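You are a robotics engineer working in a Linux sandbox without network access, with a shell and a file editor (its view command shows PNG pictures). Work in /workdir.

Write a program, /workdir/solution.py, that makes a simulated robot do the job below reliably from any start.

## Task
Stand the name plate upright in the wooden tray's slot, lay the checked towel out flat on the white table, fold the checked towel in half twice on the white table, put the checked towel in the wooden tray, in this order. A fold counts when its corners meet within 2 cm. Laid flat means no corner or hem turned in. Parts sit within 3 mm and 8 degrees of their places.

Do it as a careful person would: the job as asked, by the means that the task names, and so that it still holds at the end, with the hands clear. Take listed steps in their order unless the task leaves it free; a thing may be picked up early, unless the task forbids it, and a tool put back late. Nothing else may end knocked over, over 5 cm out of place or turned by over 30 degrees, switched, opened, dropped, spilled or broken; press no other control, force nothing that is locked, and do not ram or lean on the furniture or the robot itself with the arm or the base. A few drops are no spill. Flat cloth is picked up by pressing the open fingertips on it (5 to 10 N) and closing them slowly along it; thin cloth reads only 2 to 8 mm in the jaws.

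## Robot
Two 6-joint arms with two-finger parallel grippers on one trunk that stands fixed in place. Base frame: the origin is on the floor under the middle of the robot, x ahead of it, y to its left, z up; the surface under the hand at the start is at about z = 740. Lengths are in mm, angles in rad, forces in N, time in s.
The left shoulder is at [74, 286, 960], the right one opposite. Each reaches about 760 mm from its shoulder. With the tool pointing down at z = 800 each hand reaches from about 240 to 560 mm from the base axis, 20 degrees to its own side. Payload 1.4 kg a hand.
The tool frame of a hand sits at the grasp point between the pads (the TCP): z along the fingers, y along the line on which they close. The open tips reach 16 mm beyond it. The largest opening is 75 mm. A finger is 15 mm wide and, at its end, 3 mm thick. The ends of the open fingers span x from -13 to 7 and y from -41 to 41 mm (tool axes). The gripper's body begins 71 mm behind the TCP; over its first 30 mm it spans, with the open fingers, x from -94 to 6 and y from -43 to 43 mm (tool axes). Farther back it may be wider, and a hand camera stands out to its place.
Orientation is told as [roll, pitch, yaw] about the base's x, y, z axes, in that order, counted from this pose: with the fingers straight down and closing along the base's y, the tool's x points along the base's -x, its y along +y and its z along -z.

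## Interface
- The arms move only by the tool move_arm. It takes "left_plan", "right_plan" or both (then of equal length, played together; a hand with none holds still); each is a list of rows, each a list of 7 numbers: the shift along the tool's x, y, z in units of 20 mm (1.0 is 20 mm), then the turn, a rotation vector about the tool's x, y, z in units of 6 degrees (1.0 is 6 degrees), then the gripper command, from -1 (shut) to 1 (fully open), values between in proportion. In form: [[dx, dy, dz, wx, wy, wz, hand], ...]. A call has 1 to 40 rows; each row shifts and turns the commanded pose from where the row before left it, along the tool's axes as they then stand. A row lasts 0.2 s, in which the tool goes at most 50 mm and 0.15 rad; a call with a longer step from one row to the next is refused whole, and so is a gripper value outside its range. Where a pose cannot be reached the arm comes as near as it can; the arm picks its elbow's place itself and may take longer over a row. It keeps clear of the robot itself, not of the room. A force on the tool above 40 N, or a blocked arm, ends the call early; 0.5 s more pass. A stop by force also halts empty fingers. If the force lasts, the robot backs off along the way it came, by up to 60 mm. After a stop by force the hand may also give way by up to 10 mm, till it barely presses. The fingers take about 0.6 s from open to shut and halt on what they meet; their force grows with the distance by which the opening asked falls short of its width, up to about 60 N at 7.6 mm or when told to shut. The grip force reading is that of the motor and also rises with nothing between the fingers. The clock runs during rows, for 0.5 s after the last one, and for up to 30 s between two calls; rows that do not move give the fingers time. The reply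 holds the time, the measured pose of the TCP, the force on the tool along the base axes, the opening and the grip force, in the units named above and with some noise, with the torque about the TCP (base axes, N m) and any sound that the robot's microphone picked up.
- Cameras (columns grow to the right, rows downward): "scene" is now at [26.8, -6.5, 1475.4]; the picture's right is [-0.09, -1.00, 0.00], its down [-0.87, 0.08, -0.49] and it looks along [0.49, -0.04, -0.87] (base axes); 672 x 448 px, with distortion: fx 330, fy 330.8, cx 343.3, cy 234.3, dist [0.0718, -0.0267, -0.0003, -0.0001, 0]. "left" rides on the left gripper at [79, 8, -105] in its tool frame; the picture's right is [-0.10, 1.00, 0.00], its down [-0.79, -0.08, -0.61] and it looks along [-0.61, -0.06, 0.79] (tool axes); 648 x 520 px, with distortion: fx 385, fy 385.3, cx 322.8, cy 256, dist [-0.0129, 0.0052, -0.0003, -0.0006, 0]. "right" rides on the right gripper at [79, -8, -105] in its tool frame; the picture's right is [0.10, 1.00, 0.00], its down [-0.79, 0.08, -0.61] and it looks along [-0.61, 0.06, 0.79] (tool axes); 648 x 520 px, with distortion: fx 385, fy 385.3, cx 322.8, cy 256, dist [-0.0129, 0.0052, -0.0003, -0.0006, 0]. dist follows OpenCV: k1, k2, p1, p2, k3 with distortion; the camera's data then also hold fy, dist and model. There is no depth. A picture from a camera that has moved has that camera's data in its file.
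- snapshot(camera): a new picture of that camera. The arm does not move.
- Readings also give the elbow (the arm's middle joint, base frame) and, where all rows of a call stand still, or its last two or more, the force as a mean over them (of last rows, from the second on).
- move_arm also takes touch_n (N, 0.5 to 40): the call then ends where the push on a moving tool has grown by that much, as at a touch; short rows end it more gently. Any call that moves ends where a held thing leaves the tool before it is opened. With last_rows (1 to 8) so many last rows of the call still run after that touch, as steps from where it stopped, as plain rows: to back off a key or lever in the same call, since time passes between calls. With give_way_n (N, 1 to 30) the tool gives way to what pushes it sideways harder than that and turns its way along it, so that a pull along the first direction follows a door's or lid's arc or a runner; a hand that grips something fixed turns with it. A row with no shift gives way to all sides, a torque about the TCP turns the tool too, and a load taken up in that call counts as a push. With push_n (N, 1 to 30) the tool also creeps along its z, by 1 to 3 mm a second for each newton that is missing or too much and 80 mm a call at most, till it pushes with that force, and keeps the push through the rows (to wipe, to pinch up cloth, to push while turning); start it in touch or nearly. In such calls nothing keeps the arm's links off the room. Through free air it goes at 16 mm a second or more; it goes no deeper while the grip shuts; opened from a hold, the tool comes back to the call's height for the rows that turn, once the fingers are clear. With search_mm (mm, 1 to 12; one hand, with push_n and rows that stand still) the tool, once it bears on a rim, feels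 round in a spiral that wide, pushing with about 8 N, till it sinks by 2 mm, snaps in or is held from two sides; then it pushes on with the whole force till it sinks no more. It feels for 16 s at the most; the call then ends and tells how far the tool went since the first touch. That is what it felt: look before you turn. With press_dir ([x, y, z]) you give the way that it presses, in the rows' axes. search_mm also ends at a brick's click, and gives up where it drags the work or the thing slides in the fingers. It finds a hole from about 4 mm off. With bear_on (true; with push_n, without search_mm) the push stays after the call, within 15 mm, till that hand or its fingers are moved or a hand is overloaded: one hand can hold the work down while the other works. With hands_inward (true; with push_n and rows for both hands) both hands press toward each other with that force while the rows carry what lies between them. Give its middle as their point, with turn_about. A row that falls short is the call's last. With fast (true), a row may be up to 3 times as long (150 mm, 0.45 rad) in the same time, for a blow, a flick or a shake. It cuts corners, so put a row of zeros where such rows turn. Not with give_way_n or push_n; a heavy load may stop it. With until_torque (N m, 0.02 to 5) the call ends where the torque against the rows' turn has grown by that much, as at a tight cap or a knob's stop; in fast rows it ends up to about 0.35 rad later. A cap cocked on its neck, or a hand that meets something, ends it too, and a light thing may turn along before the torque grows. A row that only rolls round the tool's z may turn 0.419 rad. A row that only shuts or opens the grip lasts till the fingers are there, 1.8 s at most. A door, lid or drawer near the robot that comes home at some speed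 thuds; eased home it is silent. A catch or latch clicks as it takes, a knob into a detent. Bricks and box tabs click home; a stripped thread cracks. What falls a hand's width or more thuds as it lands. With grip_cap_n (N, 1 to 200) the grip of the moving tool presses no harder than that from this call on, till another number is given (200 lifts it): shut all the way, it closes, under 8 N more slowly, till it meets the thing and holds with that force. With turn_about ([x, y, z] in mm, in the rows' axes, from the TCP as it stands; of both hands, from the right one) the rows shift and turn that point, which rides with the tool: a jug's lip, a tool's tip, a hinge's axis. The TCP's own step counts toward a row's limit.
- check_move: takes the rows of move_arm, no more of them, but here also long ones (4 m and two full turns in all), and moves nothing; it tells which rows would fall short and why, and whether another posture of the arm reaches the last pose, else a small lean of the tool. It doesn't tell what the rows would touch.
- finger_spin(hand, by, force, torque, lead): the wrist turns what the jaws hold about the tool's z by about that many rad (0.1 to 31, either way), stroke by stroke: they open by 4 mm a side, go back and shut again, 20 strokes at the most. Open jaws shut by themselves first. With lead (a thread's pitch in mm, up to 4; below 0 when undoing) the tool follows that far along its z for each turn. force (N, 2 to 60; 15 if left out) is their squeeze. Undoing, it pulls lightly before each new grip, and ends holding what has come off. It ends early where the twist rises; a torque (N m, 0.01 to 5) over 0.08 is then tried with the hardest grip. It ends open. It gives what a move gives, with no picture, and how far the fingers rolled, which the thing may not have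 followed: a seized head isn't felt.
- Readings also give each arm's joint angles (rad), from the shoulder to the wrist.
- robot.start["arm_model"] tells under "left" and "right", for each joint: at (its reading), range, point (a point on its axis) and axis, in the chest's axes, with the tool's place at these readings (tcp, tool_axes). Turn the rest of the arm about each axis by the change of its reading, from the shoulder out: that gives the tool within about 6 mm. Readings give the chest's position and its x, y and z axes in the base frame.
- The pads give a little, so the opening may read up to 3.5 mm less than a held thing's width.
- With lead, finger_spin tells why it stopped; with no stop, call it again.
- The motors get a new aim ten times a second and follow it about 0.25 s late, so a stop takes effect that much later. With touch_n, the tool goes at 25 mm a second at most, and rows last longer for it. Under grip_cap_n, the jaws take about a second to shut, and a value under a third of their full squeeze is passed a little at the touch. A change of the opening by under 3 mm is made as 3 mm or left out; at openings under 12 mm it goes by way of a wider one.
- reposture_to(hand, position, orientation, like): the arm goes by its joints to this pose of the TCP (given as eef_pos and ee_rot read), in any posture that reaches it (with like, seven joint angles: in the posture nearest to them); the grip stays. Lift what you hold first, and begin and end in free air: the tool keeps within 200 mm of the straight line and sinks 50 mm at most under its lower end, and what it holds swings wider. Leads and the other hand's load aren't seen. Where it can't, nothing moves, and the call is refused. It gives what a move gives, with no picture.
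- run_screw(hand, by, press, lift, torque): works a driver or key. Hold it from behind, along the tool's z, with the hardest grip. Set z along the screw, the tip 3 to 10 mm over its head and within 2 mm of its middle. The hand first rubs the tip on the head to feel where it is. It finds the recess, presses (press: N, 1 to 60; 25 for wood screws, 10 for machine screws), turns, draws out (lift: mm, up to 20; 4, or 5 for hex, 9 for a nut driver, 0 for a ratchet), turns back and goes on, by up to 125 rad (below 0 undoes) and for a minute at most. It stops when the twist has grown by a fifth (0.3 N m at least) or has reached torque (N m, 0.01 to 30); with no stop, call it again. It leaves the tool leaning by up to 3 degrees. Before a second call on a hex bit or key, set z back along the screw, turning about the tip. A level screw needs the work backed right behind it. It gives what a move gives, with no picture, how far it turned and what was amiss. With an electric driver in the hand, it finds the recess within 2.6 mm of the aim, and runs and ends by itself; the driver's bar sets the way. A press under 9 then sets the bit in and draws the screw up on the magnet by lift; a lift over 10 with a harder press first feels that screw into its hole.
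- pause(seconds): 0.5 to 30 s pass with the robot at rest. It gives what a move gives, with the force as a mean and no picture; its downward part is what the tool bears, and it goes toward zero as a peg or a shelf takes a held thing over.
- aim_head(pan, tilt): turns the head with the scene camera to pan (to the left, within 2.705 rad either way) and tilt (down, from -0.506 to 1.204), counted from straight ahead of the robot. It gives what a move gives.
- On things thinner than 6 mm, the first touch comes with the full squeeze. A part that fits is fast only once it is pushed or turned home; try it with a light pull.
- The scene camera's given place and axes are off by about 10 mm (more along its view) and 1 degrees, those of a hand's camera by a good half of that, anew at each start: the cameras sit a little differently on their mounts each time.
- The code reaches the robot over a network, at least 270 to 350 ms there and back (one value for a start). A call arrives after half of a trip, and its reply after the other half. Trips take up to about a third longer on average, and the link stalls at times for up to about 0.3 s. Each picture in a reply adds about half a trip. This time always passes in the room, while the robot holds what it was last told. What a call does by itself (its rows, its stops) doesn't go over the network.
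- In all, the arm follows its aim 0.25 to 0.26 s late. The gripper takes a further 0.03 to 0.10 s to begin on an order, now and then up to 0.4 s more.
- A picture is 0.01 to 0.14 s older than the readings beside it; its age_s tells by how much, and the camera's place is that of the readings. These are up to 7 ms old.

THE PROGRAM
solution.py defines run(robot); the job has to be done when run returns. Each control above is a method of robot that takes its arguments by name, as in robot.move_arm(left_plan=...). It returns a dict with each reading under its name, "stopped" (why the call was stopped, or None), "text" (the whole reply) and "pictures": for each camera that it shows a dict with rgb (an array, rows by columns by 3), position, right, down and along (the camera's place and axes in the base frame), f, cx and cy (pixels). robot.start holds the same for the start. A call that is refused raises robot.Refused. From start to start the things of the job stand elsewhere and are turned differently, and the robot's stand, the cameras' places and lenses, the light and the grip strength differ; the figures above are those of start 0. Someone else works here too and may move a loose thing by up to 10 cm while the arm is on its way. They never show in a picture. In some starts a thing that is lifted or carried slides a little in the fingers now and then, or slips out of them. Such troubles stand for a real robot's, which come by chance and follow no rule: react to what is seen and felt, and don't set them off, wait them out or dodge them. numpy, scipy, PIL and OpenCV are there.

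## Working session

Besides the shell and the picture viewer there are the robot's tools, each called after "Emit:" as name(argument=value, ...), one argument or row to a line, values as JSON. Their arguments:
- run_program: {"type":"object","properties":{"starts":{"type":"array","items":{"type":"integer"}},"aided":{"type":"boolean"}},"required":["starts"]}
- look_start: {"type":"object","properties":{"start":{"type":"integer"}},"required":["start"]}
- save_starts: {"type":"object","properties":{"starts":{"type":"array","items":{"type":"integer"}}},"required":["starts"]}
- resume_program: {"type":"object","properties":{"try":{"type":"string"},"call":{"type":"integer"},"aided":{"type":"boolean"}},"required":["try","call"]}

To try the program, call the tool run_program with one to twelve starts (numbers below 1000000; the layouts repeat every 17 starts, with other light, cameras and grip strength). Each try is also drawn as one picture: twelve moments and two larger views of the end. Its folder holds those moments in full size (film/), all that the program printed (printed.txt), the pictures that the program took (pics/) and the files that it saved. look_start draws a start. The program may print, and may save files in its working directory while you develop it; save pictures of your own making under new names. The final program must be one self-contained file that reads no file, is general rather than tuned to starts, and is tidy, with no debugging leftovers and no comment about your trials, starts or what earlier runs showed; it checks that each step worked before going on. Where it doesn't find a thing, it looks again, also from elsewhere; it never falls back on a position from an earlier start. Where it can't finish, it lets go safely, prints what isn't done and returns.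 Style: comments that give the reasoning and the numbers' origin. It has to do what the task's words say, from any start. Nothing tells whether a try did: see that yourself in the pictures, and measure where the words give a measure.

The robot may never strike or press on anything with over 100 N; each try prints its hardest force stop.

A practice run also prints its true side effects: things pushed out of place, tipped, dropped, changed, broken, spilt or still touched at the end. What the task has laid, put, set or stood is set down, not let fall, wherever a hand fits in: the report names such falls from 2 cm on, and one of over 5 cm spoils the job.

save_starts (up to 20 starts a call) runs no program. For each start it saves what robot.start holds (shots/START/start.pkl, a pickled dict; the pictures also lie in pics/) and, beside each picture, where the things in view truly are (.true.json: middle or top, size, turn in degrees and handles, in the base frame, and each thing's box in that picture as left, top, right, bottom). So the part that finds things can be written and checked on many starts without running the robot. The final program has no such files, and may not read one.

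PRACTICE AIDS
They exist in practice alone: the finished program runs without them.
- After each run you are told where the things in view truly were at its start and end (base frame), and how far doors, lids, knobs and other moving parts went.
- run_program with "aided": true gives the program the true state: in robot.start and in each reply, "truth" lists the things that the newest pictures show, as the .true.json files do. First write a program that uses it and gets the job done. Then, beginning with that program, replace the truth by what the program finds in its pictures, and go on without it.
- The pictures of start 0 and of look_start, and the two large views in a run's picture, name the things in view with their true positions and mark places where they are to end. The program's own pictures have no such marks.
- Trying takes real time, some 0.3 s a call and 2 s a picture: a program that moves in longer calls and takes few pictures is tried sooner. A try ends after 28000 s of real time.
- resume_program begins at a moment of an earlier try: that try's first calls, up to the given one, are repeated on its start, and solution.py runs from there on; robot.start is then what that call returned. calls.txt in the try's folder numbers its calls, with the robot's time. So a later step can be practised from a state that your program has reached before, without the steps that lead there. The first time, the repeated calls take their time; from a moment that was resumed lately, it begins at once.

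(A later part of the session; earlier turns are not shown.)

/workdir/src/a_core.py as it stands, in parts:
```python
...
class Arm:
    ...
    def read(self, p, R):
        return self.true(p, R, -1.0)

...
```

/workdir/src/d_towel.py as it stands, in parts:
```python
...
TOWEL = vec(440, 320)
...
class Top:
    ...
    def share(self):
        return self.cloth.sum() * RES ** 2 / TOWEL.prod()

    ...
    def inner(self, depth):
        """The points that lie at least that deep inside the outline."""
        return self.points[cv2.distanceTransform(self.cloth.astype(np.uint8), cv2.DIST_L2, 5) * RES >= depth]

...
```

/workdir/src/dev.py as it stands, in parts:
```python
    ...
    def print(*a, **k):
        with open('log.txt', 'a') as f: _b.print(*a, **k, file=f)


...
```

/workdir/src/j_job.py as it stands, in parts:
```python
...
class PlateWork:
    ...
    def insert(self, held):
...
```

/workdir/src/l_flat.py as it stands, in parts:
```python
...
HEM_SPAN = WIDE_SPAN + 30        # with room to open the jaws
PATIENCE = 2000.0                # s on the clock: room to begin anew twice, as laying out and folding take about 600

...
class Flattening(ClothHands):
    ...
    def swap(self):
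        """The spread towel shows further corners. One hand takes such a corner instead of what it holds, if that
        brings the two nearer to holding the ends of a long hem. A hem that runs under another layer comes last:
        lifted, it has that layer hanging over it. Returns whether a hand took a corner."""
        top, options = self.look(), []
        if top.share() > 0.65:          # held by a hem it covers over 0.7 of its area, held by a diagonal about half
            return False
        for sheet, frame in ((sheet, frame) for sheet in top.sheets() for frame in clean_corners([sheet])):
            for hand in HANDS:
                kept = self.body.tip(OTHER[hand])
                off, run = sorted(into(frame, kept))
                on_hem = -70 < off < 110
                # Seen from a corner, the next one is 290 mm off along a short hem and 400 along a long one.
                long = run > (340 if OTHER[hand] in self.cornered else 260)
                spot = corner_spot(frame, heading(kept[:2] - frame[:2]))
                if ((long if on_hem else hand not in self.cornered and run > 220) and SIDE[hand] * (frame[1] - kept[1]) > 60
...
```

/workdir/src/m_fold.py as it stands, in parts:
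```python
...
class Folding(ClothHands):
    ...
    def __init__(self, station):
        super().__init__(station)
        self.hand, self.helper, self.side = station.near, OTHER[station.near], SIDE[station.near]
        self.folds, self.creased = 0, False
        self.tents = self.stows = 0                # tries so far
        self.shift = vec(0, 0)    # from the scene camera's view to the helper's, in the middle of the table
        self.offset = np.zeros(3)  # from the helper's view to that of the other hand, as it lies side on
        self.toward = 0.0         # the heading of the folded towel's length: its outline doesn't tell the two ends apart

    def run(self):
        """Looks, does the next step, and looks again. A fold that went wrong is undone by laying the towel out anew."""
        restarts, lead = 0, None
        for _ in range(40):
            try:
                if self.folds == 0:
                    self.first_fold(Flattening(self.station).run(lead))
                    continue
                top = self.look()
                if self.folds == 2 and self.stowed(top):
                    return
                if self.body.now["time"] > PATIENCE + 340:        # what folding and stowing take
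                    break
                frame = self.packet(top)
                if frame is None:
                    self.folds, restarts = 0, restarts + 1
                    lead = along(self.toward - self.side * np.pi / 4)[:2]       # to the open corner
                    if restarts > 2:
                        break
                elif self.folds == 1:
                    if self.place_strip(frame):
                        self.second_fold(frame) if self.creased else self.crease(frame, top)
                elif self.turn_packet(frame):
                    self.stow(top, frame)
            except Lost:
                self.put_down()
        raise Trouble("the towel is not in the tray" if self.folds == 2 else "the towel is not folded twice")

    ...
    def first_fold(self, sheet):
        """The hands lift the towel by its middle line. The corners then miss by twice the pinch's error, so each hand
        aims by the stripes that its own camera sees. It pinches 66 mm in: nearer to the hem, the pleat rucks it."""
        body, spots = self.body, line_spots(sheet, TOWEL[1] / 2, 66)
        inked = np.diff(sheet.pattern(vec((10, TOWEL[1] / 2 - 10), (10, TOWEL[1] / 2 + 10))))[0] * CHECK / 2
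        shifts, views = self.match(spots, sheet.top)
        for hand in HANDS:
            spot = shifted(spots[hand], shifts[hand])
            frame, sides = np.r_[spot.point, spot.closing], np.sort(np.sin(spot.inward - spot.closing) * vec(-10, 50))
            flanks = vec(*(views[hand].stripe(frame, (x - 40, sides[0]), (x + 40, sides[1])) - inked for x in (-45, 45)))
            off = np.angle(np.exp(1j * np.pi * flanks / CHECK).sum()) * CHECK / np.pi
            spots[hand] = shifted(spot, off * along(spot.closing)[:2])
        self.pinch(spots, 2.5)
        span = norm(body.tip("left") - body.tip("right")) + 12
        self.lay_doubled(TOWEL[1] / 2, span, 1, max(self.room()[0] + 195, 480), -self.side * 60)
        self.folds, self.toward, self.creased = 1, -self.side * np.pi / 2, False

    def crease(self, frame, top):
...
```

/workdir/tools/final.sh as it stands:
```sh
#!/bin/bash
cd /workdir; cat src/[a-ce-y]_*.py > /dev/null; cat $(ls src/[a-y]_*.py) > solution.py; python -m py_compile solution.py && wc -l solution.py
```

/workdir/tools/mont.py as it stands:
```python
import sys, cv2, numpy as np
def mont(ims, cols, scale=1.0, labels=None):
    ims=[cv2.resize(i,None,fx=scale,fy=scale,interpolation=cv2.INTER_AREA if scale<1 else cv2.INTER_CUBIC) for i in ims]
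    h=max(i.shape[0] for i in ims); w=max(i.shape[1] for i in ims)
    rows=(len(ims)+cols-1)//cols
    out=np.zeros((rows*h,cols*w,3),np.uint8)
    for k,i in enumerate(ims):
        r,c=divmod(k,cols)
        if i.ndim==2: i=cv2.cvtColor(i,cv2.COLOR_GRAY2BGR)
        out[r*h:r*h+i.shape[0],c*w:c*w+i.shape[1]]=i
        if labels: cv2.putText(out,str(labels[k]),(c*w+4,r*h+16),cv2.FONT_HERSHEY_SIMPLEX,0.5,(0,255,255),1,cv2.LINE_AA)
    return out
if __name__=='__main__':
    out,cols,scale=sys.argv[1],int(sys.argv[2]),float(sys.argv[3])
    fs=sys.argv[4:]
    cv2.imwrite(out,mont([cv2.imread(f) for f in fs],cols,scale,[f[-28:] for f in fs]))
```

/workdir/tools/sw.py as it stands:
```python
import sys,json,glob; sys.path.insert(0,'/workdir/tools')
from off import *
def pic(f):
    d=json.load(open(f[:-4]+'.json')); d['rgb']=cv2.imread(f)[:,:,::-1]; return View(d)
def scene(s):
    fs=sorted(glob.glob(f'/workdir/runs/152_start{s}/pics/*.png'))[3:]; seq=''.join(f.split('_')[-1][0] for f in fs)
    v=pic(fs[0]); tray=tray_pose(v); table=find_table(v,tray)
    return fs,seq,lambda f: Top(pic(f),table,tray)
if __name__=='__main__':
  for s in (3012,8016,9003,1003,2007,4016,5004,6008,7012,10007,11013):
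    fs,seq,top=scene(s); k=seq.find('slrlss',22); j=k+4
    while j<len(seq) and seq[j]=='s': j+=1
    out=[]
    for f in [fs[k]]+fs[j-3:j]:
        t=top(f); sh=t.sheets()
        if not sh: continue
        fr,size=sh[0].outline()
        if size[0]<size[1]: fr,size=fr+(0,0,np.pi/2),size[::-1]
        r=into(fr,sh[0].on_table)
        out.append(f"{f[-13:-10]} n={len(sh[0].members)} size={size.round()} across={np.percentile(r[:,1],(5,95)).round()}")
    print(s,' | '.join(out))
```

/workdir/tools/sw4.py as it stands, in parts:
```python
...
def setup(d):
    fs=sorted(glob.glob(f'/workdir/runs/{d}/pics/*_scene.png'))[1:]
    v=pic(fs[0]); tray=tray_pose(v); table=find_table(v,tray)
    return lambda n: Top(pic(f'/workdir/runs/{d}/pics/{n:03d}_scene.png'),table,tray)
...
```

```bash
cd /workdir; cat $(ls -t tools/*.py | head -3); grep -n "def stretch" -A32 src/k_cloth.py
```

```text
import sys; sys.path.insert(0,'/workdir/tools')
from sw import *
def setup(d):
    fs=sorted(glob.glob(f'/workdir/runs/{d}/pics/*_scene.png'))[1:]
    v=pic(fs[0]); tray=tray_pose(v); table=find_table(v,tray)
    return lambda n: Top(pic(f'/workdir/runs/{d}/pics/{n:03d}_scene.png'),table,tray)
if __name__=='__main__':
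  for s,ns in ((20402,(279,285)),(23812,(268,275)),(34015,(332,340)),(30609,(342,350,356))):
    top=setup(f'153_start{s}')
    for n in ns:
        t=top(n); sh=t.sheets(); fr,size=sh[0].outline()
        if size[0]<size[1]: fr,size=fr+(0,0,np.pi/2),size[::-1]
        r=into(fr,sh[0].on_table)
        print(s,n,len(sh[0].members),size.round(),np.sort(size[1]/2+np.percentile(r[:,1],(5,95))*(1,-1)).round(),np.sort(size[0]/2+np.percentile(r[:,0],(5,95))*(1,-1)).round(),sh[0].scale().round(3).tolist())
  for d,ns in (('152_start12000',(130,)),('153_start34015',(124,184,200,368)),('153_start20402',(131,151,311,328,346)),('153_start23812',(129,145,300,316,339))):
    top=setup(d)
    for n in ns:
        t=top(n); sh=t.sheets()
        print(d[9:],n,'share %.2f'%t.share(),[len(x.members) for x in sh[:3]],' ; '.join(f"{f[:2].round()} {np.degrees(wrap(f[2])):.0f} fl{c.flaw:.2f} sh {x.shown(f,out_of(f,(9,0))):.0f}/{x.shown(f,out_of(f,(0,9))):.0f}" for x in sh for c in x.corners if c.flaw<0.45 for f in [c.frame]))
import sys,glob,cv2,numpy as np
sys.path.insert(0,'/workdir/tools')
from mont import mont
for s,out in ((20402,'a'),(23812,'b'),(34015,'c'),(30609,'d')):
    fs=sorted(glob.glob(f'runs/153_start{s}/pics/*.png'))[3:]
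    ts=[l.split()[1] for l in open(f'runs/153_start{s}/calls.txt') if 'snapshot' in l]
    ims,names=[],[]; pre=''
    for f,t in zip(fs,ts):
        c=f.split('_')[-1][0]
        if c=='s' and float(t)>105:
            ims.append(cv2.imread(f)[130:315,200:470]); names.append(f'{f[-13:-10]} {t[:-2]}s {pre}'); pre=''
        else: pre=(pre+c)[-8:]
    cv2.imwrite(f'tmp/{out}.png',mont(ims,6,1.0,names))
import sys; sys.path.insert(0,'/workdir/tools')
from sw import *
import os
for d in sorted(glob.glob('/workdir/runs/15[012]_*')):
    fs=sorted(glob.glob(d+'/pics/*_scene.png'))[1:]
    if len(fs)<20: print(d,'few'); continue
    v=pic(fs[0]); tray=tray_pose(v); table=find_table(v,tray); out=[]
    me=types.SimpleNamespace(folds=2,toward=0.0)
    for f in fs[-4:]:
        t=Top(pic(f),table,tray); sh=t.sheets()
        if not sh or not 0.15<t.share()<0.33: continue
        fr,size=sh[0].outline()
        if size[0]<size[1]: fr,size=fr+(0,0,np.pi/2),size[::-1]
        mg=np.sort(size[1]/2+np.percentile(into(fr,sh[0].on_table)[:,1],(5,95))*(1,-1))
        out.append(f"{'ok ' if Folding.packet(me,t) is not None else 'REJ'} n{len(sh[0].members)} {size.round()} {mg.round()}")
    print(d[14:],open(d+'/printed.txt').read().strip().split('gaps')[-1][-28:],' | '.join(out),flush=True)
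226:    def stretch(self, middle, most, inward):
227-        """Lifts the towel, turns it square to the robot and moves the hands apart till it holds them back; returns that span."""
228-        body, ways = self.body, {}
229-        left, right = (body.tip(hand) for hand in HANDS)
230-        span, turn = min(max(norm(left - right) - 15, WIDE_SPAN), most - 8), heading(left - right) - np.pi / 2
231-        for hand in HANDS:
232-            ways[hand] = [(s * middle + (1 - s) * (left + right) / 2 + SIDE[hand] * span / 2 * along(np.pi / 2 + share * turn),
233-                           self.inward(hand) if share == 1 else inward[hand] + share * turn) for s, share in ((0.25, 1), (0.65, 0.5), (1, 0))]
234-        self.carry(ways)
235-        while True:
236-            lag = sum(SIDE[h] * (body.aim(h)[0] - body.pose(h)[0])[1] for h in HANDS)
237-            if lag > 12 or span >= most:
238-                return span - np.clip(lag - 6, 0, 20)
239-            span = min(span + 22, most)
240-            self.carry_pair([middle], span, inward)
241-
242-    def release(self, slides):
243-        """The fingertips open while they press on the table: that spreads the pleat again. Sliding
244-        meanwhile, they spread it to that side only."""
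245-        body, lands, strokes, ups = self.body, {}, {}, {}
246-        for hand, slide in slides.items():
247-            p, R = body.aim(hand)
248-            p, R = body.arm[hand].reach(at_height(p + TIP * R[:, 2] + slide, TABLE_Z), yaw_of(R), 0.0, True, 40) or (p + slide, R)
249-            del self.holds[hand]
250-            down = self.pressed(hand, p, R, 6)[0]
251-            lands[hand], ups[hand] = [(p - slide + 8 * UP, R), (down - slide, R)], (p + 60 * UP, R)
252-            strokes[hand] = [(down - max(1 - s, 0) * slide, R, opening(min(s + 0.2, 1) * (PINCH_MM + 8)))
253-                             for s in np.linspace(0, 1.2, 7)]
254-        body.move(lands, step=9)
255-        body.play(strokes)
256-        body.move(ups, step=15)
257-
258-    def let_go(self, hands):
```

```bash
cd /workdir; timeout 100 python3 tools/sw4.py 2>&1 | tail -16; python3 - <<'E'
import sys,cv2
sys.path.insert(0,'tools')
from mont import mont
ims,names=[],[]
for s,ns in ((20402,(131,151,311,328,346)),(23812,(129,145,300,316,339)),(34015,(124,184,200,368))):
    for n in ns:
        ims.append(cv2.imread(f'runs/153_start{s}/pics/{n:03d}_scene.png')[100:345,170:500]); names.append(f'{s} {n}')
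cv2.imwrite('tmp/a.png',mont(ims,5,1.0,names))
E
```

```text
30609 356 20 [221. 164.] [20. 29.] [32. 34.] [0.959, 0.95]
12000 130 share 0.52 [46] [347.  -9.] -34 fl0.17 sh 252/360
34015 124 share 0.53 [42, 9, 5] [ 590. -166.] 55 fl0.34 sh 68/270 ; [395. 173.] -50 fl0.31 sh 48/189
34015 184 share 0.52 [37, 7, 2] [347. 152.] -50 fl0.34 sh 380/189 ; [385.  15.] -38 fl0.30 sh 164/47
34015 200 share 0.71 [69] [336. 314.] -94 fl0.29 sh 415/200 ; [ 346. -114.] 4 fl0.23 sh 207/397
34015 368 share 0.53 [33, 21] [362. 163.] -54 fl0.28 sh 164/242
20402 131 share 0.39 [19, 12, 5] [ 365. -152.] -19 fl0.16 sh 83/133
20402 151 share 0.77 [66, 5] [315. 214.] -89 fl0.10 sh 397/233 ; [ 316. -213.] 1 fl0.10 sh 233/416
20402 311 share 0.36 [23, 4, 4] [ 441. -163.] -19 fl0.20 sh 49/358 ; [414. -14.] -38 fl0.28 sh 30/144
20402 328 share 0.75 [64, 8] [337. 230.] -94 fl0.23 sh 418/188 ; [ 323. -201.] 2 fl0.13 sh 231/360
20402 346 share 0.44 [37] [ 369. -116.] -29 fl0.10 sh 224/372
23812 129 share 0.53 [45, 6] [350. -60.] -35 fl0.19 sh 255/380 ; [386. 123.] -54 fl0.13 sh 48/185
23812 145 share 0.77 [66, 5, 2] [325. 248.] -92 fl0.15 sh 399/228 ; [ 316. -181.] -0 fl0.16 sh 230/418
23812 300 share 0.45 [16, 15, 14] [366. 141.] -69 fl0.18 sh 182/180 ; [ 424. -138.] -32 fl0.19 sh 121/123
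23812 316 share 0.31 [14, 11, 2] [440. -93.] -47 fl0.21 sh 123/128 ; [390. 136.] -66 fl0.43 sh 68/135
23812 339 share 0.43 [36] [369. -81.] -31 fl0.16 sh 222/369
```

View /workdir/tmp/a.png

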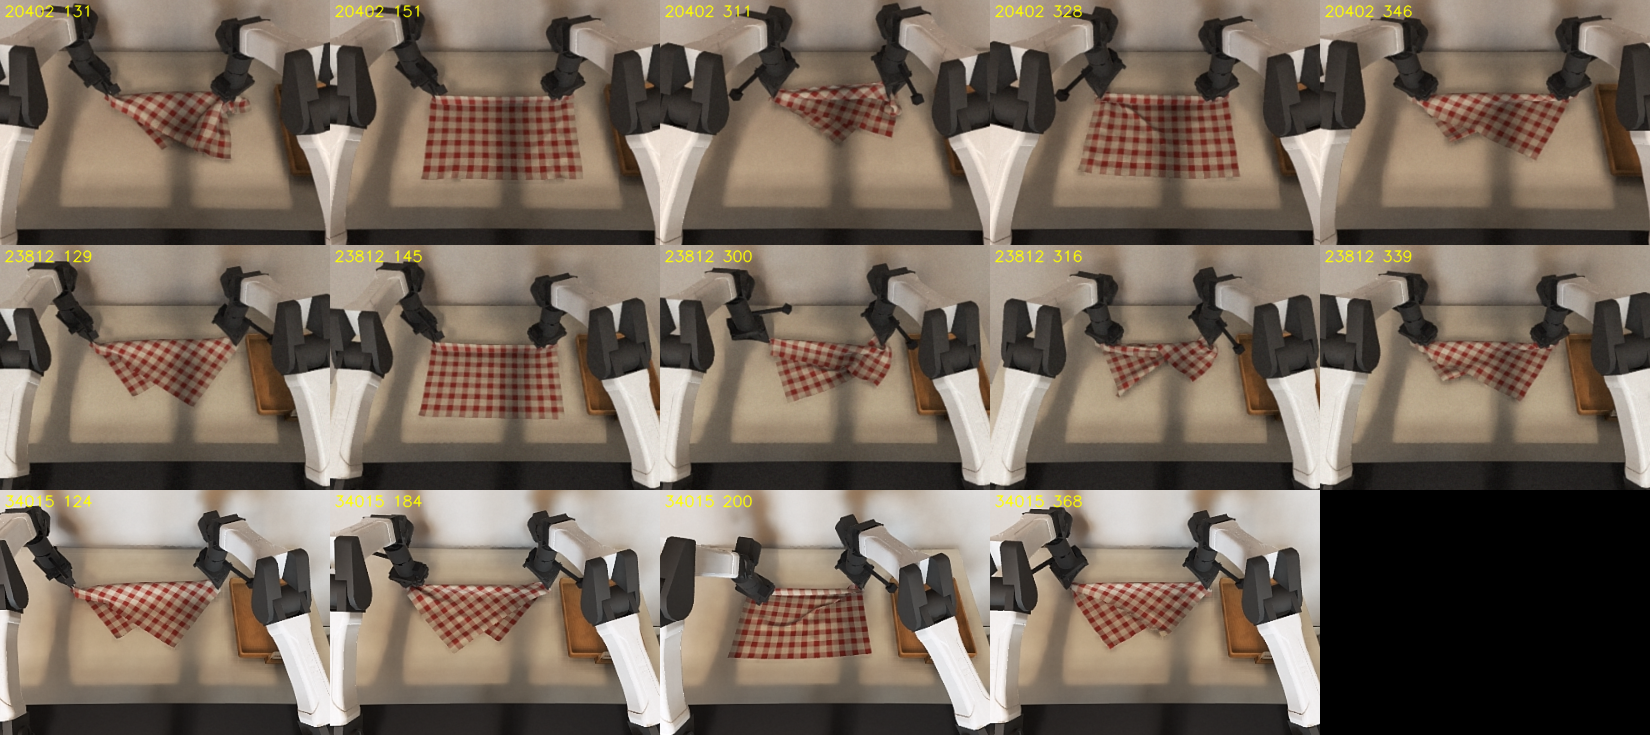

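```bash
cd /workdir; python3 - <<'E'
p='src/l_flat.py'; s=open(p).read()
old="""        if top.share() > 0.65:          # held by a hem it covers over 0.7 of its area, held by a diagonal about half
            return False
"""
new="""        # Held by a long hem already, it shows its full length and over 0.7 of its area; held by a diagonal, about half.
        if top.share() > 0.65 and np.ptp(top.inner(1)[:, 1]) > TOWEL.mean():
            return False
"""
assert old in s
open(p,'w').write(s.replace(old,new))
E
grep -n "^TOWEL" src/*.py; bash tools/final.sh; cat > tools/sw5.py <<'E'
import sys; sys.path.insert(0,'/workdir/tools')
from sw4 import *
for d,ns in (('153_start34015',(124,184,200,368)),('153_start20402',(131,151,311,328,346)),('153_start23812',(129,145,300,316,339))):
    top=setup(d)
    for n in ns:
        t=top(n); print(d[9:],n,round(t.share(),2),np.ptp(t.inner(1)[:,1]).round(), bool(t.share() > 0.65 and np.ptp(t.inner(1)[:, 1]) > TOWEL.mean()))
E
timeout 100 python3 tools/sw5.py
```

```text
src/d_towel.py:7:TOWEL = vec(440, 320)
2456 solution.py
34015 124 0.53 492.0 False
34015 184 0.52 468.0 False
34015 200 0.71 424.0 True
34015 368 0.53 478.0 False
20402 131 0.39 438.0 False
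20402 151 0.77 430.0 True
20402 311 0.36 370.0 False
20402 328 0.75 422.0 True
20402 346 0.44 448.0 False
23812 129 0.53 488.0 False
23812 145 0.77 426.0 True
23812 300 0.45 420.0 False
23812 316 0.31 382.0 False
23812 339 0.43 460.0 False
```

```bash
cd /workdir; cat tools/mock.py | head -70; grep -n '"time"\]' src/[a-n]_*.py
```

```text
"""kinematic dry run of the folding stage on every layout"""
import sys; sys.path.insert(0,'/workdir/tools')
from off import *
import off, traceback
G=off.__dict__
G['V']={}
for n in ('dev_fold','dev_see','dev_pinch','dev_state','blame'): G[n]=lambda *a,**k:None
G['print']=lambda *a,**k:None
import builtins; say=builtins.print
class FakeTop:
    def grain(s,p): return 0
def trial(x0,y0):
    b=body(0); st=Station.__new__(Station); st.body=b; st.near='right'; st.holds={}; st.tray=vec(x0+285,y0-112,0); st.table=(vec(x0,y0+788-1070),vec(x0+590,y0+788))
    b.robot.n=0
    f=Folding(st); bad={}
    def play(paths,**o):
        who=(['top']+[x.name+':%d'%x.lineno for x in traceback.extract_stack() if x.name not in('play','move','trial','<module>','hover','jaws')])[-1]
        for h,path in paths.items():
            for p,R,g in path:
                m=b.arm[h].margin(p,R); hull=p+HAND_HULL@R.T; c=(hull[:,2]-f.floor(hull)).min()
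                q=b.arm[h].joints(p,R); P=np.array(b.arm[h].points(q)[2:]) if q is not None else np.ones((1,3))*999; d=np.hypot(np.maximum(P[:,0]-160,0),np.maximum(np.abs(P[:,2]-872)-22,0)).min()
                if (m<0.04 or c<5 or d<40) and not who.startswith('stow'):
                    k=(who,h); bad[k]=tuple(np.minimum(bad.get(k,(9,999,999)),(round(m,2),round(c),round(d))))
            b.told[h]=path[-1][:2]; b.grip[h]=path[-1][2]
    b.play=play; b.reading=lambda h:b.told[h]; b.width=lambda h:4.0; b.now=dict(b.now)
    f.level=lambda *a:None
    f.press=lambda poses,t:b.move({h:f.pressed(h,*p) for h,p in poses.items()})
    f.match=lambda spots,top:({h:vec(0,0) for h in spots},(f.peer(spots,150),f.peer(spots,30))[1])
    class T:
        def extent(s,fr,lo,hi,g=0): return np.array([[-50,-30],[0,30.]])
        def stripe(s,*a): return 0.0
    f.look_from=lambda h:T()
    f.corner=lambda v,e,o,c,r,grazing=0:vec(0,145.*c)
    f.far_end=lambda e:(e,e.corner[:2])
    import itertools; ms=itertools.cycle([vec(-15,-15),vec(0,30),vec(0,0)]); f.overlap=lambda e,c:next(ms)
    G['Top']=lambda *a:None; b.look=lambda c:type('V',(),dict(p=np.zeros(3)))()
    f.feel=lambda p,R:(b.move({'right':[(p+15*UP,R),(p,R)]}),0)[1]
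    def step(name,fn):
        try: return fn()
        except Exception as e: bad[(name,type(e).__name__,' '.join('%s:%d'%(x.name,x.lineno) for x in traceback.extract_tb(e.__traceback__)[2:]))]=0
    st.park(); y=f.room(wish=60)[2]; x=max(x0+195,480)-22; goals=[]
    f.slide=lambda a,g,p,w:(goals.append(g),Folding.slide(f,a,g,p,w))
    step('place',lambda:f.place_strip(vec(x,y,np.pi/2))); st.park(); g=goals[0]
    step('crease',lambda:f.crease(g,None)); st.park()
    for dx,dy,da in ((0,0,0),)+(((10,-12,-3),(10,12,3),(-10,12,-3),(-10,-12,3)) if len(sys.argv)>1 else ()):
        step('second%d%d'%(dx,dy),lambda:f.second_fold(g+(dx,dy,np.radians(da)))); st.park()
    for way in ():
        f.holds.update({h:both(-90)[h]-SIDE[h]*-np.pi/2 for h in HANDS}); yy=f.room()[2]
        b.move({h:b.arm[h].reach(vec(450,yy+SIDE[h]*205,760),-SIDE[h]*np.pi/2,0,True) for h in HANDS},by_joints=True)
        step('doubled%d'%way,lambda:f.lay_doubled(160,320,1,max(x0+195,480),60) if way==0 else f.lay_doubled(210,424,way,max(x0+225,485) if way>0 else max(x0+70,330))); way==0 and say([(b.tip(h).round(),np.degrees(np.arccos(-b.aim(h)[1][2,2])).round(),np.degrees(yaw_of(b.aim(h)[1])).round()) for h in HANDS]); st.park()
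    fr=np.r_[out_of(g,(-140,0)),g[2]]
    for _ in range(5):
        goals=[]; sl=Folding.slide
        f.slide=lambda a,g,p,w:(goals.append(g),sl(f,a,g,p,w))
        if step('turn',lambda:f.turn_packet(fr)): break
        st.park(); fr=fr+(goals[0]-fr)*(1,1,0.8)
    step('stow',lambda:f.stow(None,fr))
    say(x0,y0,fr.round(2),{k:v and tuple(map(float,v)) for k,v in bad.items()})
for x0,y0 in (((185,-308),(285,-308),(135,-158)) if sys.argv[1]=='1' else ((285,-158),(235,-358))): trial(x0,y0)
src/l_flat.py:37:            if self.body.now["time"] > PATIENCE:
src/m_fold.py:71:                if self.body.now["time"] > PATIENCE + 340:        # what folding and stowing take
```

```bash
cd /workdir; for s in 22105 25513 28903 35701; do tail -1 runs/153_start$s/calls.txt; done; sed -n '110p;285p' runs/153_start20402/calls.txt; sed -n '110p;275p' runs/153_start23812/calls.txt
python3 - <<'E'
p='src/m_fold.py'; s=open(p).read()
old="""        self.folds, self.toward, self.creased = 1, -self.side * np.pi / 2, False
"""
new=old+"        self.tents = self.stows = 0\n"
assert s.count(old)==1; s=s.replace(old,new)
old="""        restarts, lead = 0, None
        for _ in range(40):"""
assert s.count(old)==1; s=s.replace(old,old.replace("40","60"))
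s=s.replace("self.tents = self.stows = 0                # tries so far","self.tents = self.stows = 0                # tries since the first fold")
open(p,'w').write(s)
p='src/l_flat.py'; s=open(p).read()
s=s.replace("PATIENCE = 2000.0                # s on the clock: room to begin anew twice, as laying out and folding take about 600",
            "PATIENCE = 2000.0                # s on the clock: room to begin anew twice, as laying out and folding take up to 600")
open(p,'w').write(s)
E
bash tools/final.sh; diff old/solution_153.py solution.py; python3 -c "import solution; print(solution.run)"; timeout 200 python3 tools/mock.py 2 2>&1 | cut -c1-400; grep -nE "open\(|dev_|truth|pickle|imwrite|np\.save|^import|^from" solution.py; grep -n "print(" solution.py
```

```text
281 653.4 s snapshot
277 640.7 s snapshot
275 627.5 s snapshot
284 662.1 s snapshot
110 246.8 s move_arm
285 659.7 s move_arm
110 229.6 s snapshot
275 631.8 s move_arm
2457 solution.py
1649c1649
< PATIENCE = 740.0                 # s on the clock; laying the towel out takes about 200
---
> PATIENCE = 2000.0                # s on the clock: room to begin anew twice, as laying out and folding take up to 600
1850a1851,1853
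>         # Held by a long hem already, it shows its full length and over 0.7 of its area; held by a diagonal, about half.
>         if top.share() > 0.65 and np.ptp(top.inner(1)[:, 1]) > TOWEL.mean():
>             return False
2002c2005
<         self.tents = self.stows = 0                # tries so far
---
>         self.tents = self.stows = 0                # tries since the first fold
2010c2013
<         for _ in range(40):
---
>         for _ in range(60):
2164a2168
>         self.tents = self.stows = 0
<function run at 0x7ff36b255e40>
285 -158 [435.   58.5   0. ] {('slip_off:2129', 'right'): (0.02, 43.0, 32.0), ('<lambda>:37', 'right'): (0.24, 27.0, 39.0), ('slip_under:2135', 'right'): (0.22, 30.0, 30.0), ('carry_end:2326', 'right'): (0.14, 14.0, 34.0), ('slip_off:2130', 'right'): (0.17, 68.0, 36.0)}
235 -358 [402.   58.5   0. ] {('<lambda>:37', 'right'): (0.13, 27.0, 35.0), ('sight:2211', 'right'): (0.2, 41.0, 37.0), ('slip_under:2135', 'right'): (0.24, 30.0, 27.0)}
7:from collections import namedtuple
9:import numpy as np
10:import cv2
11:from scipy import ndimage, optimize
12:from scipy.spatial.transform import Rotation
2448:        print("Done: the name plate stands in the slot, and the towel lies in the tray, folded twice.")
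2451:        print(f"Not done: {', '.join(STEPS[done:])} ({trouble!r}).")
```

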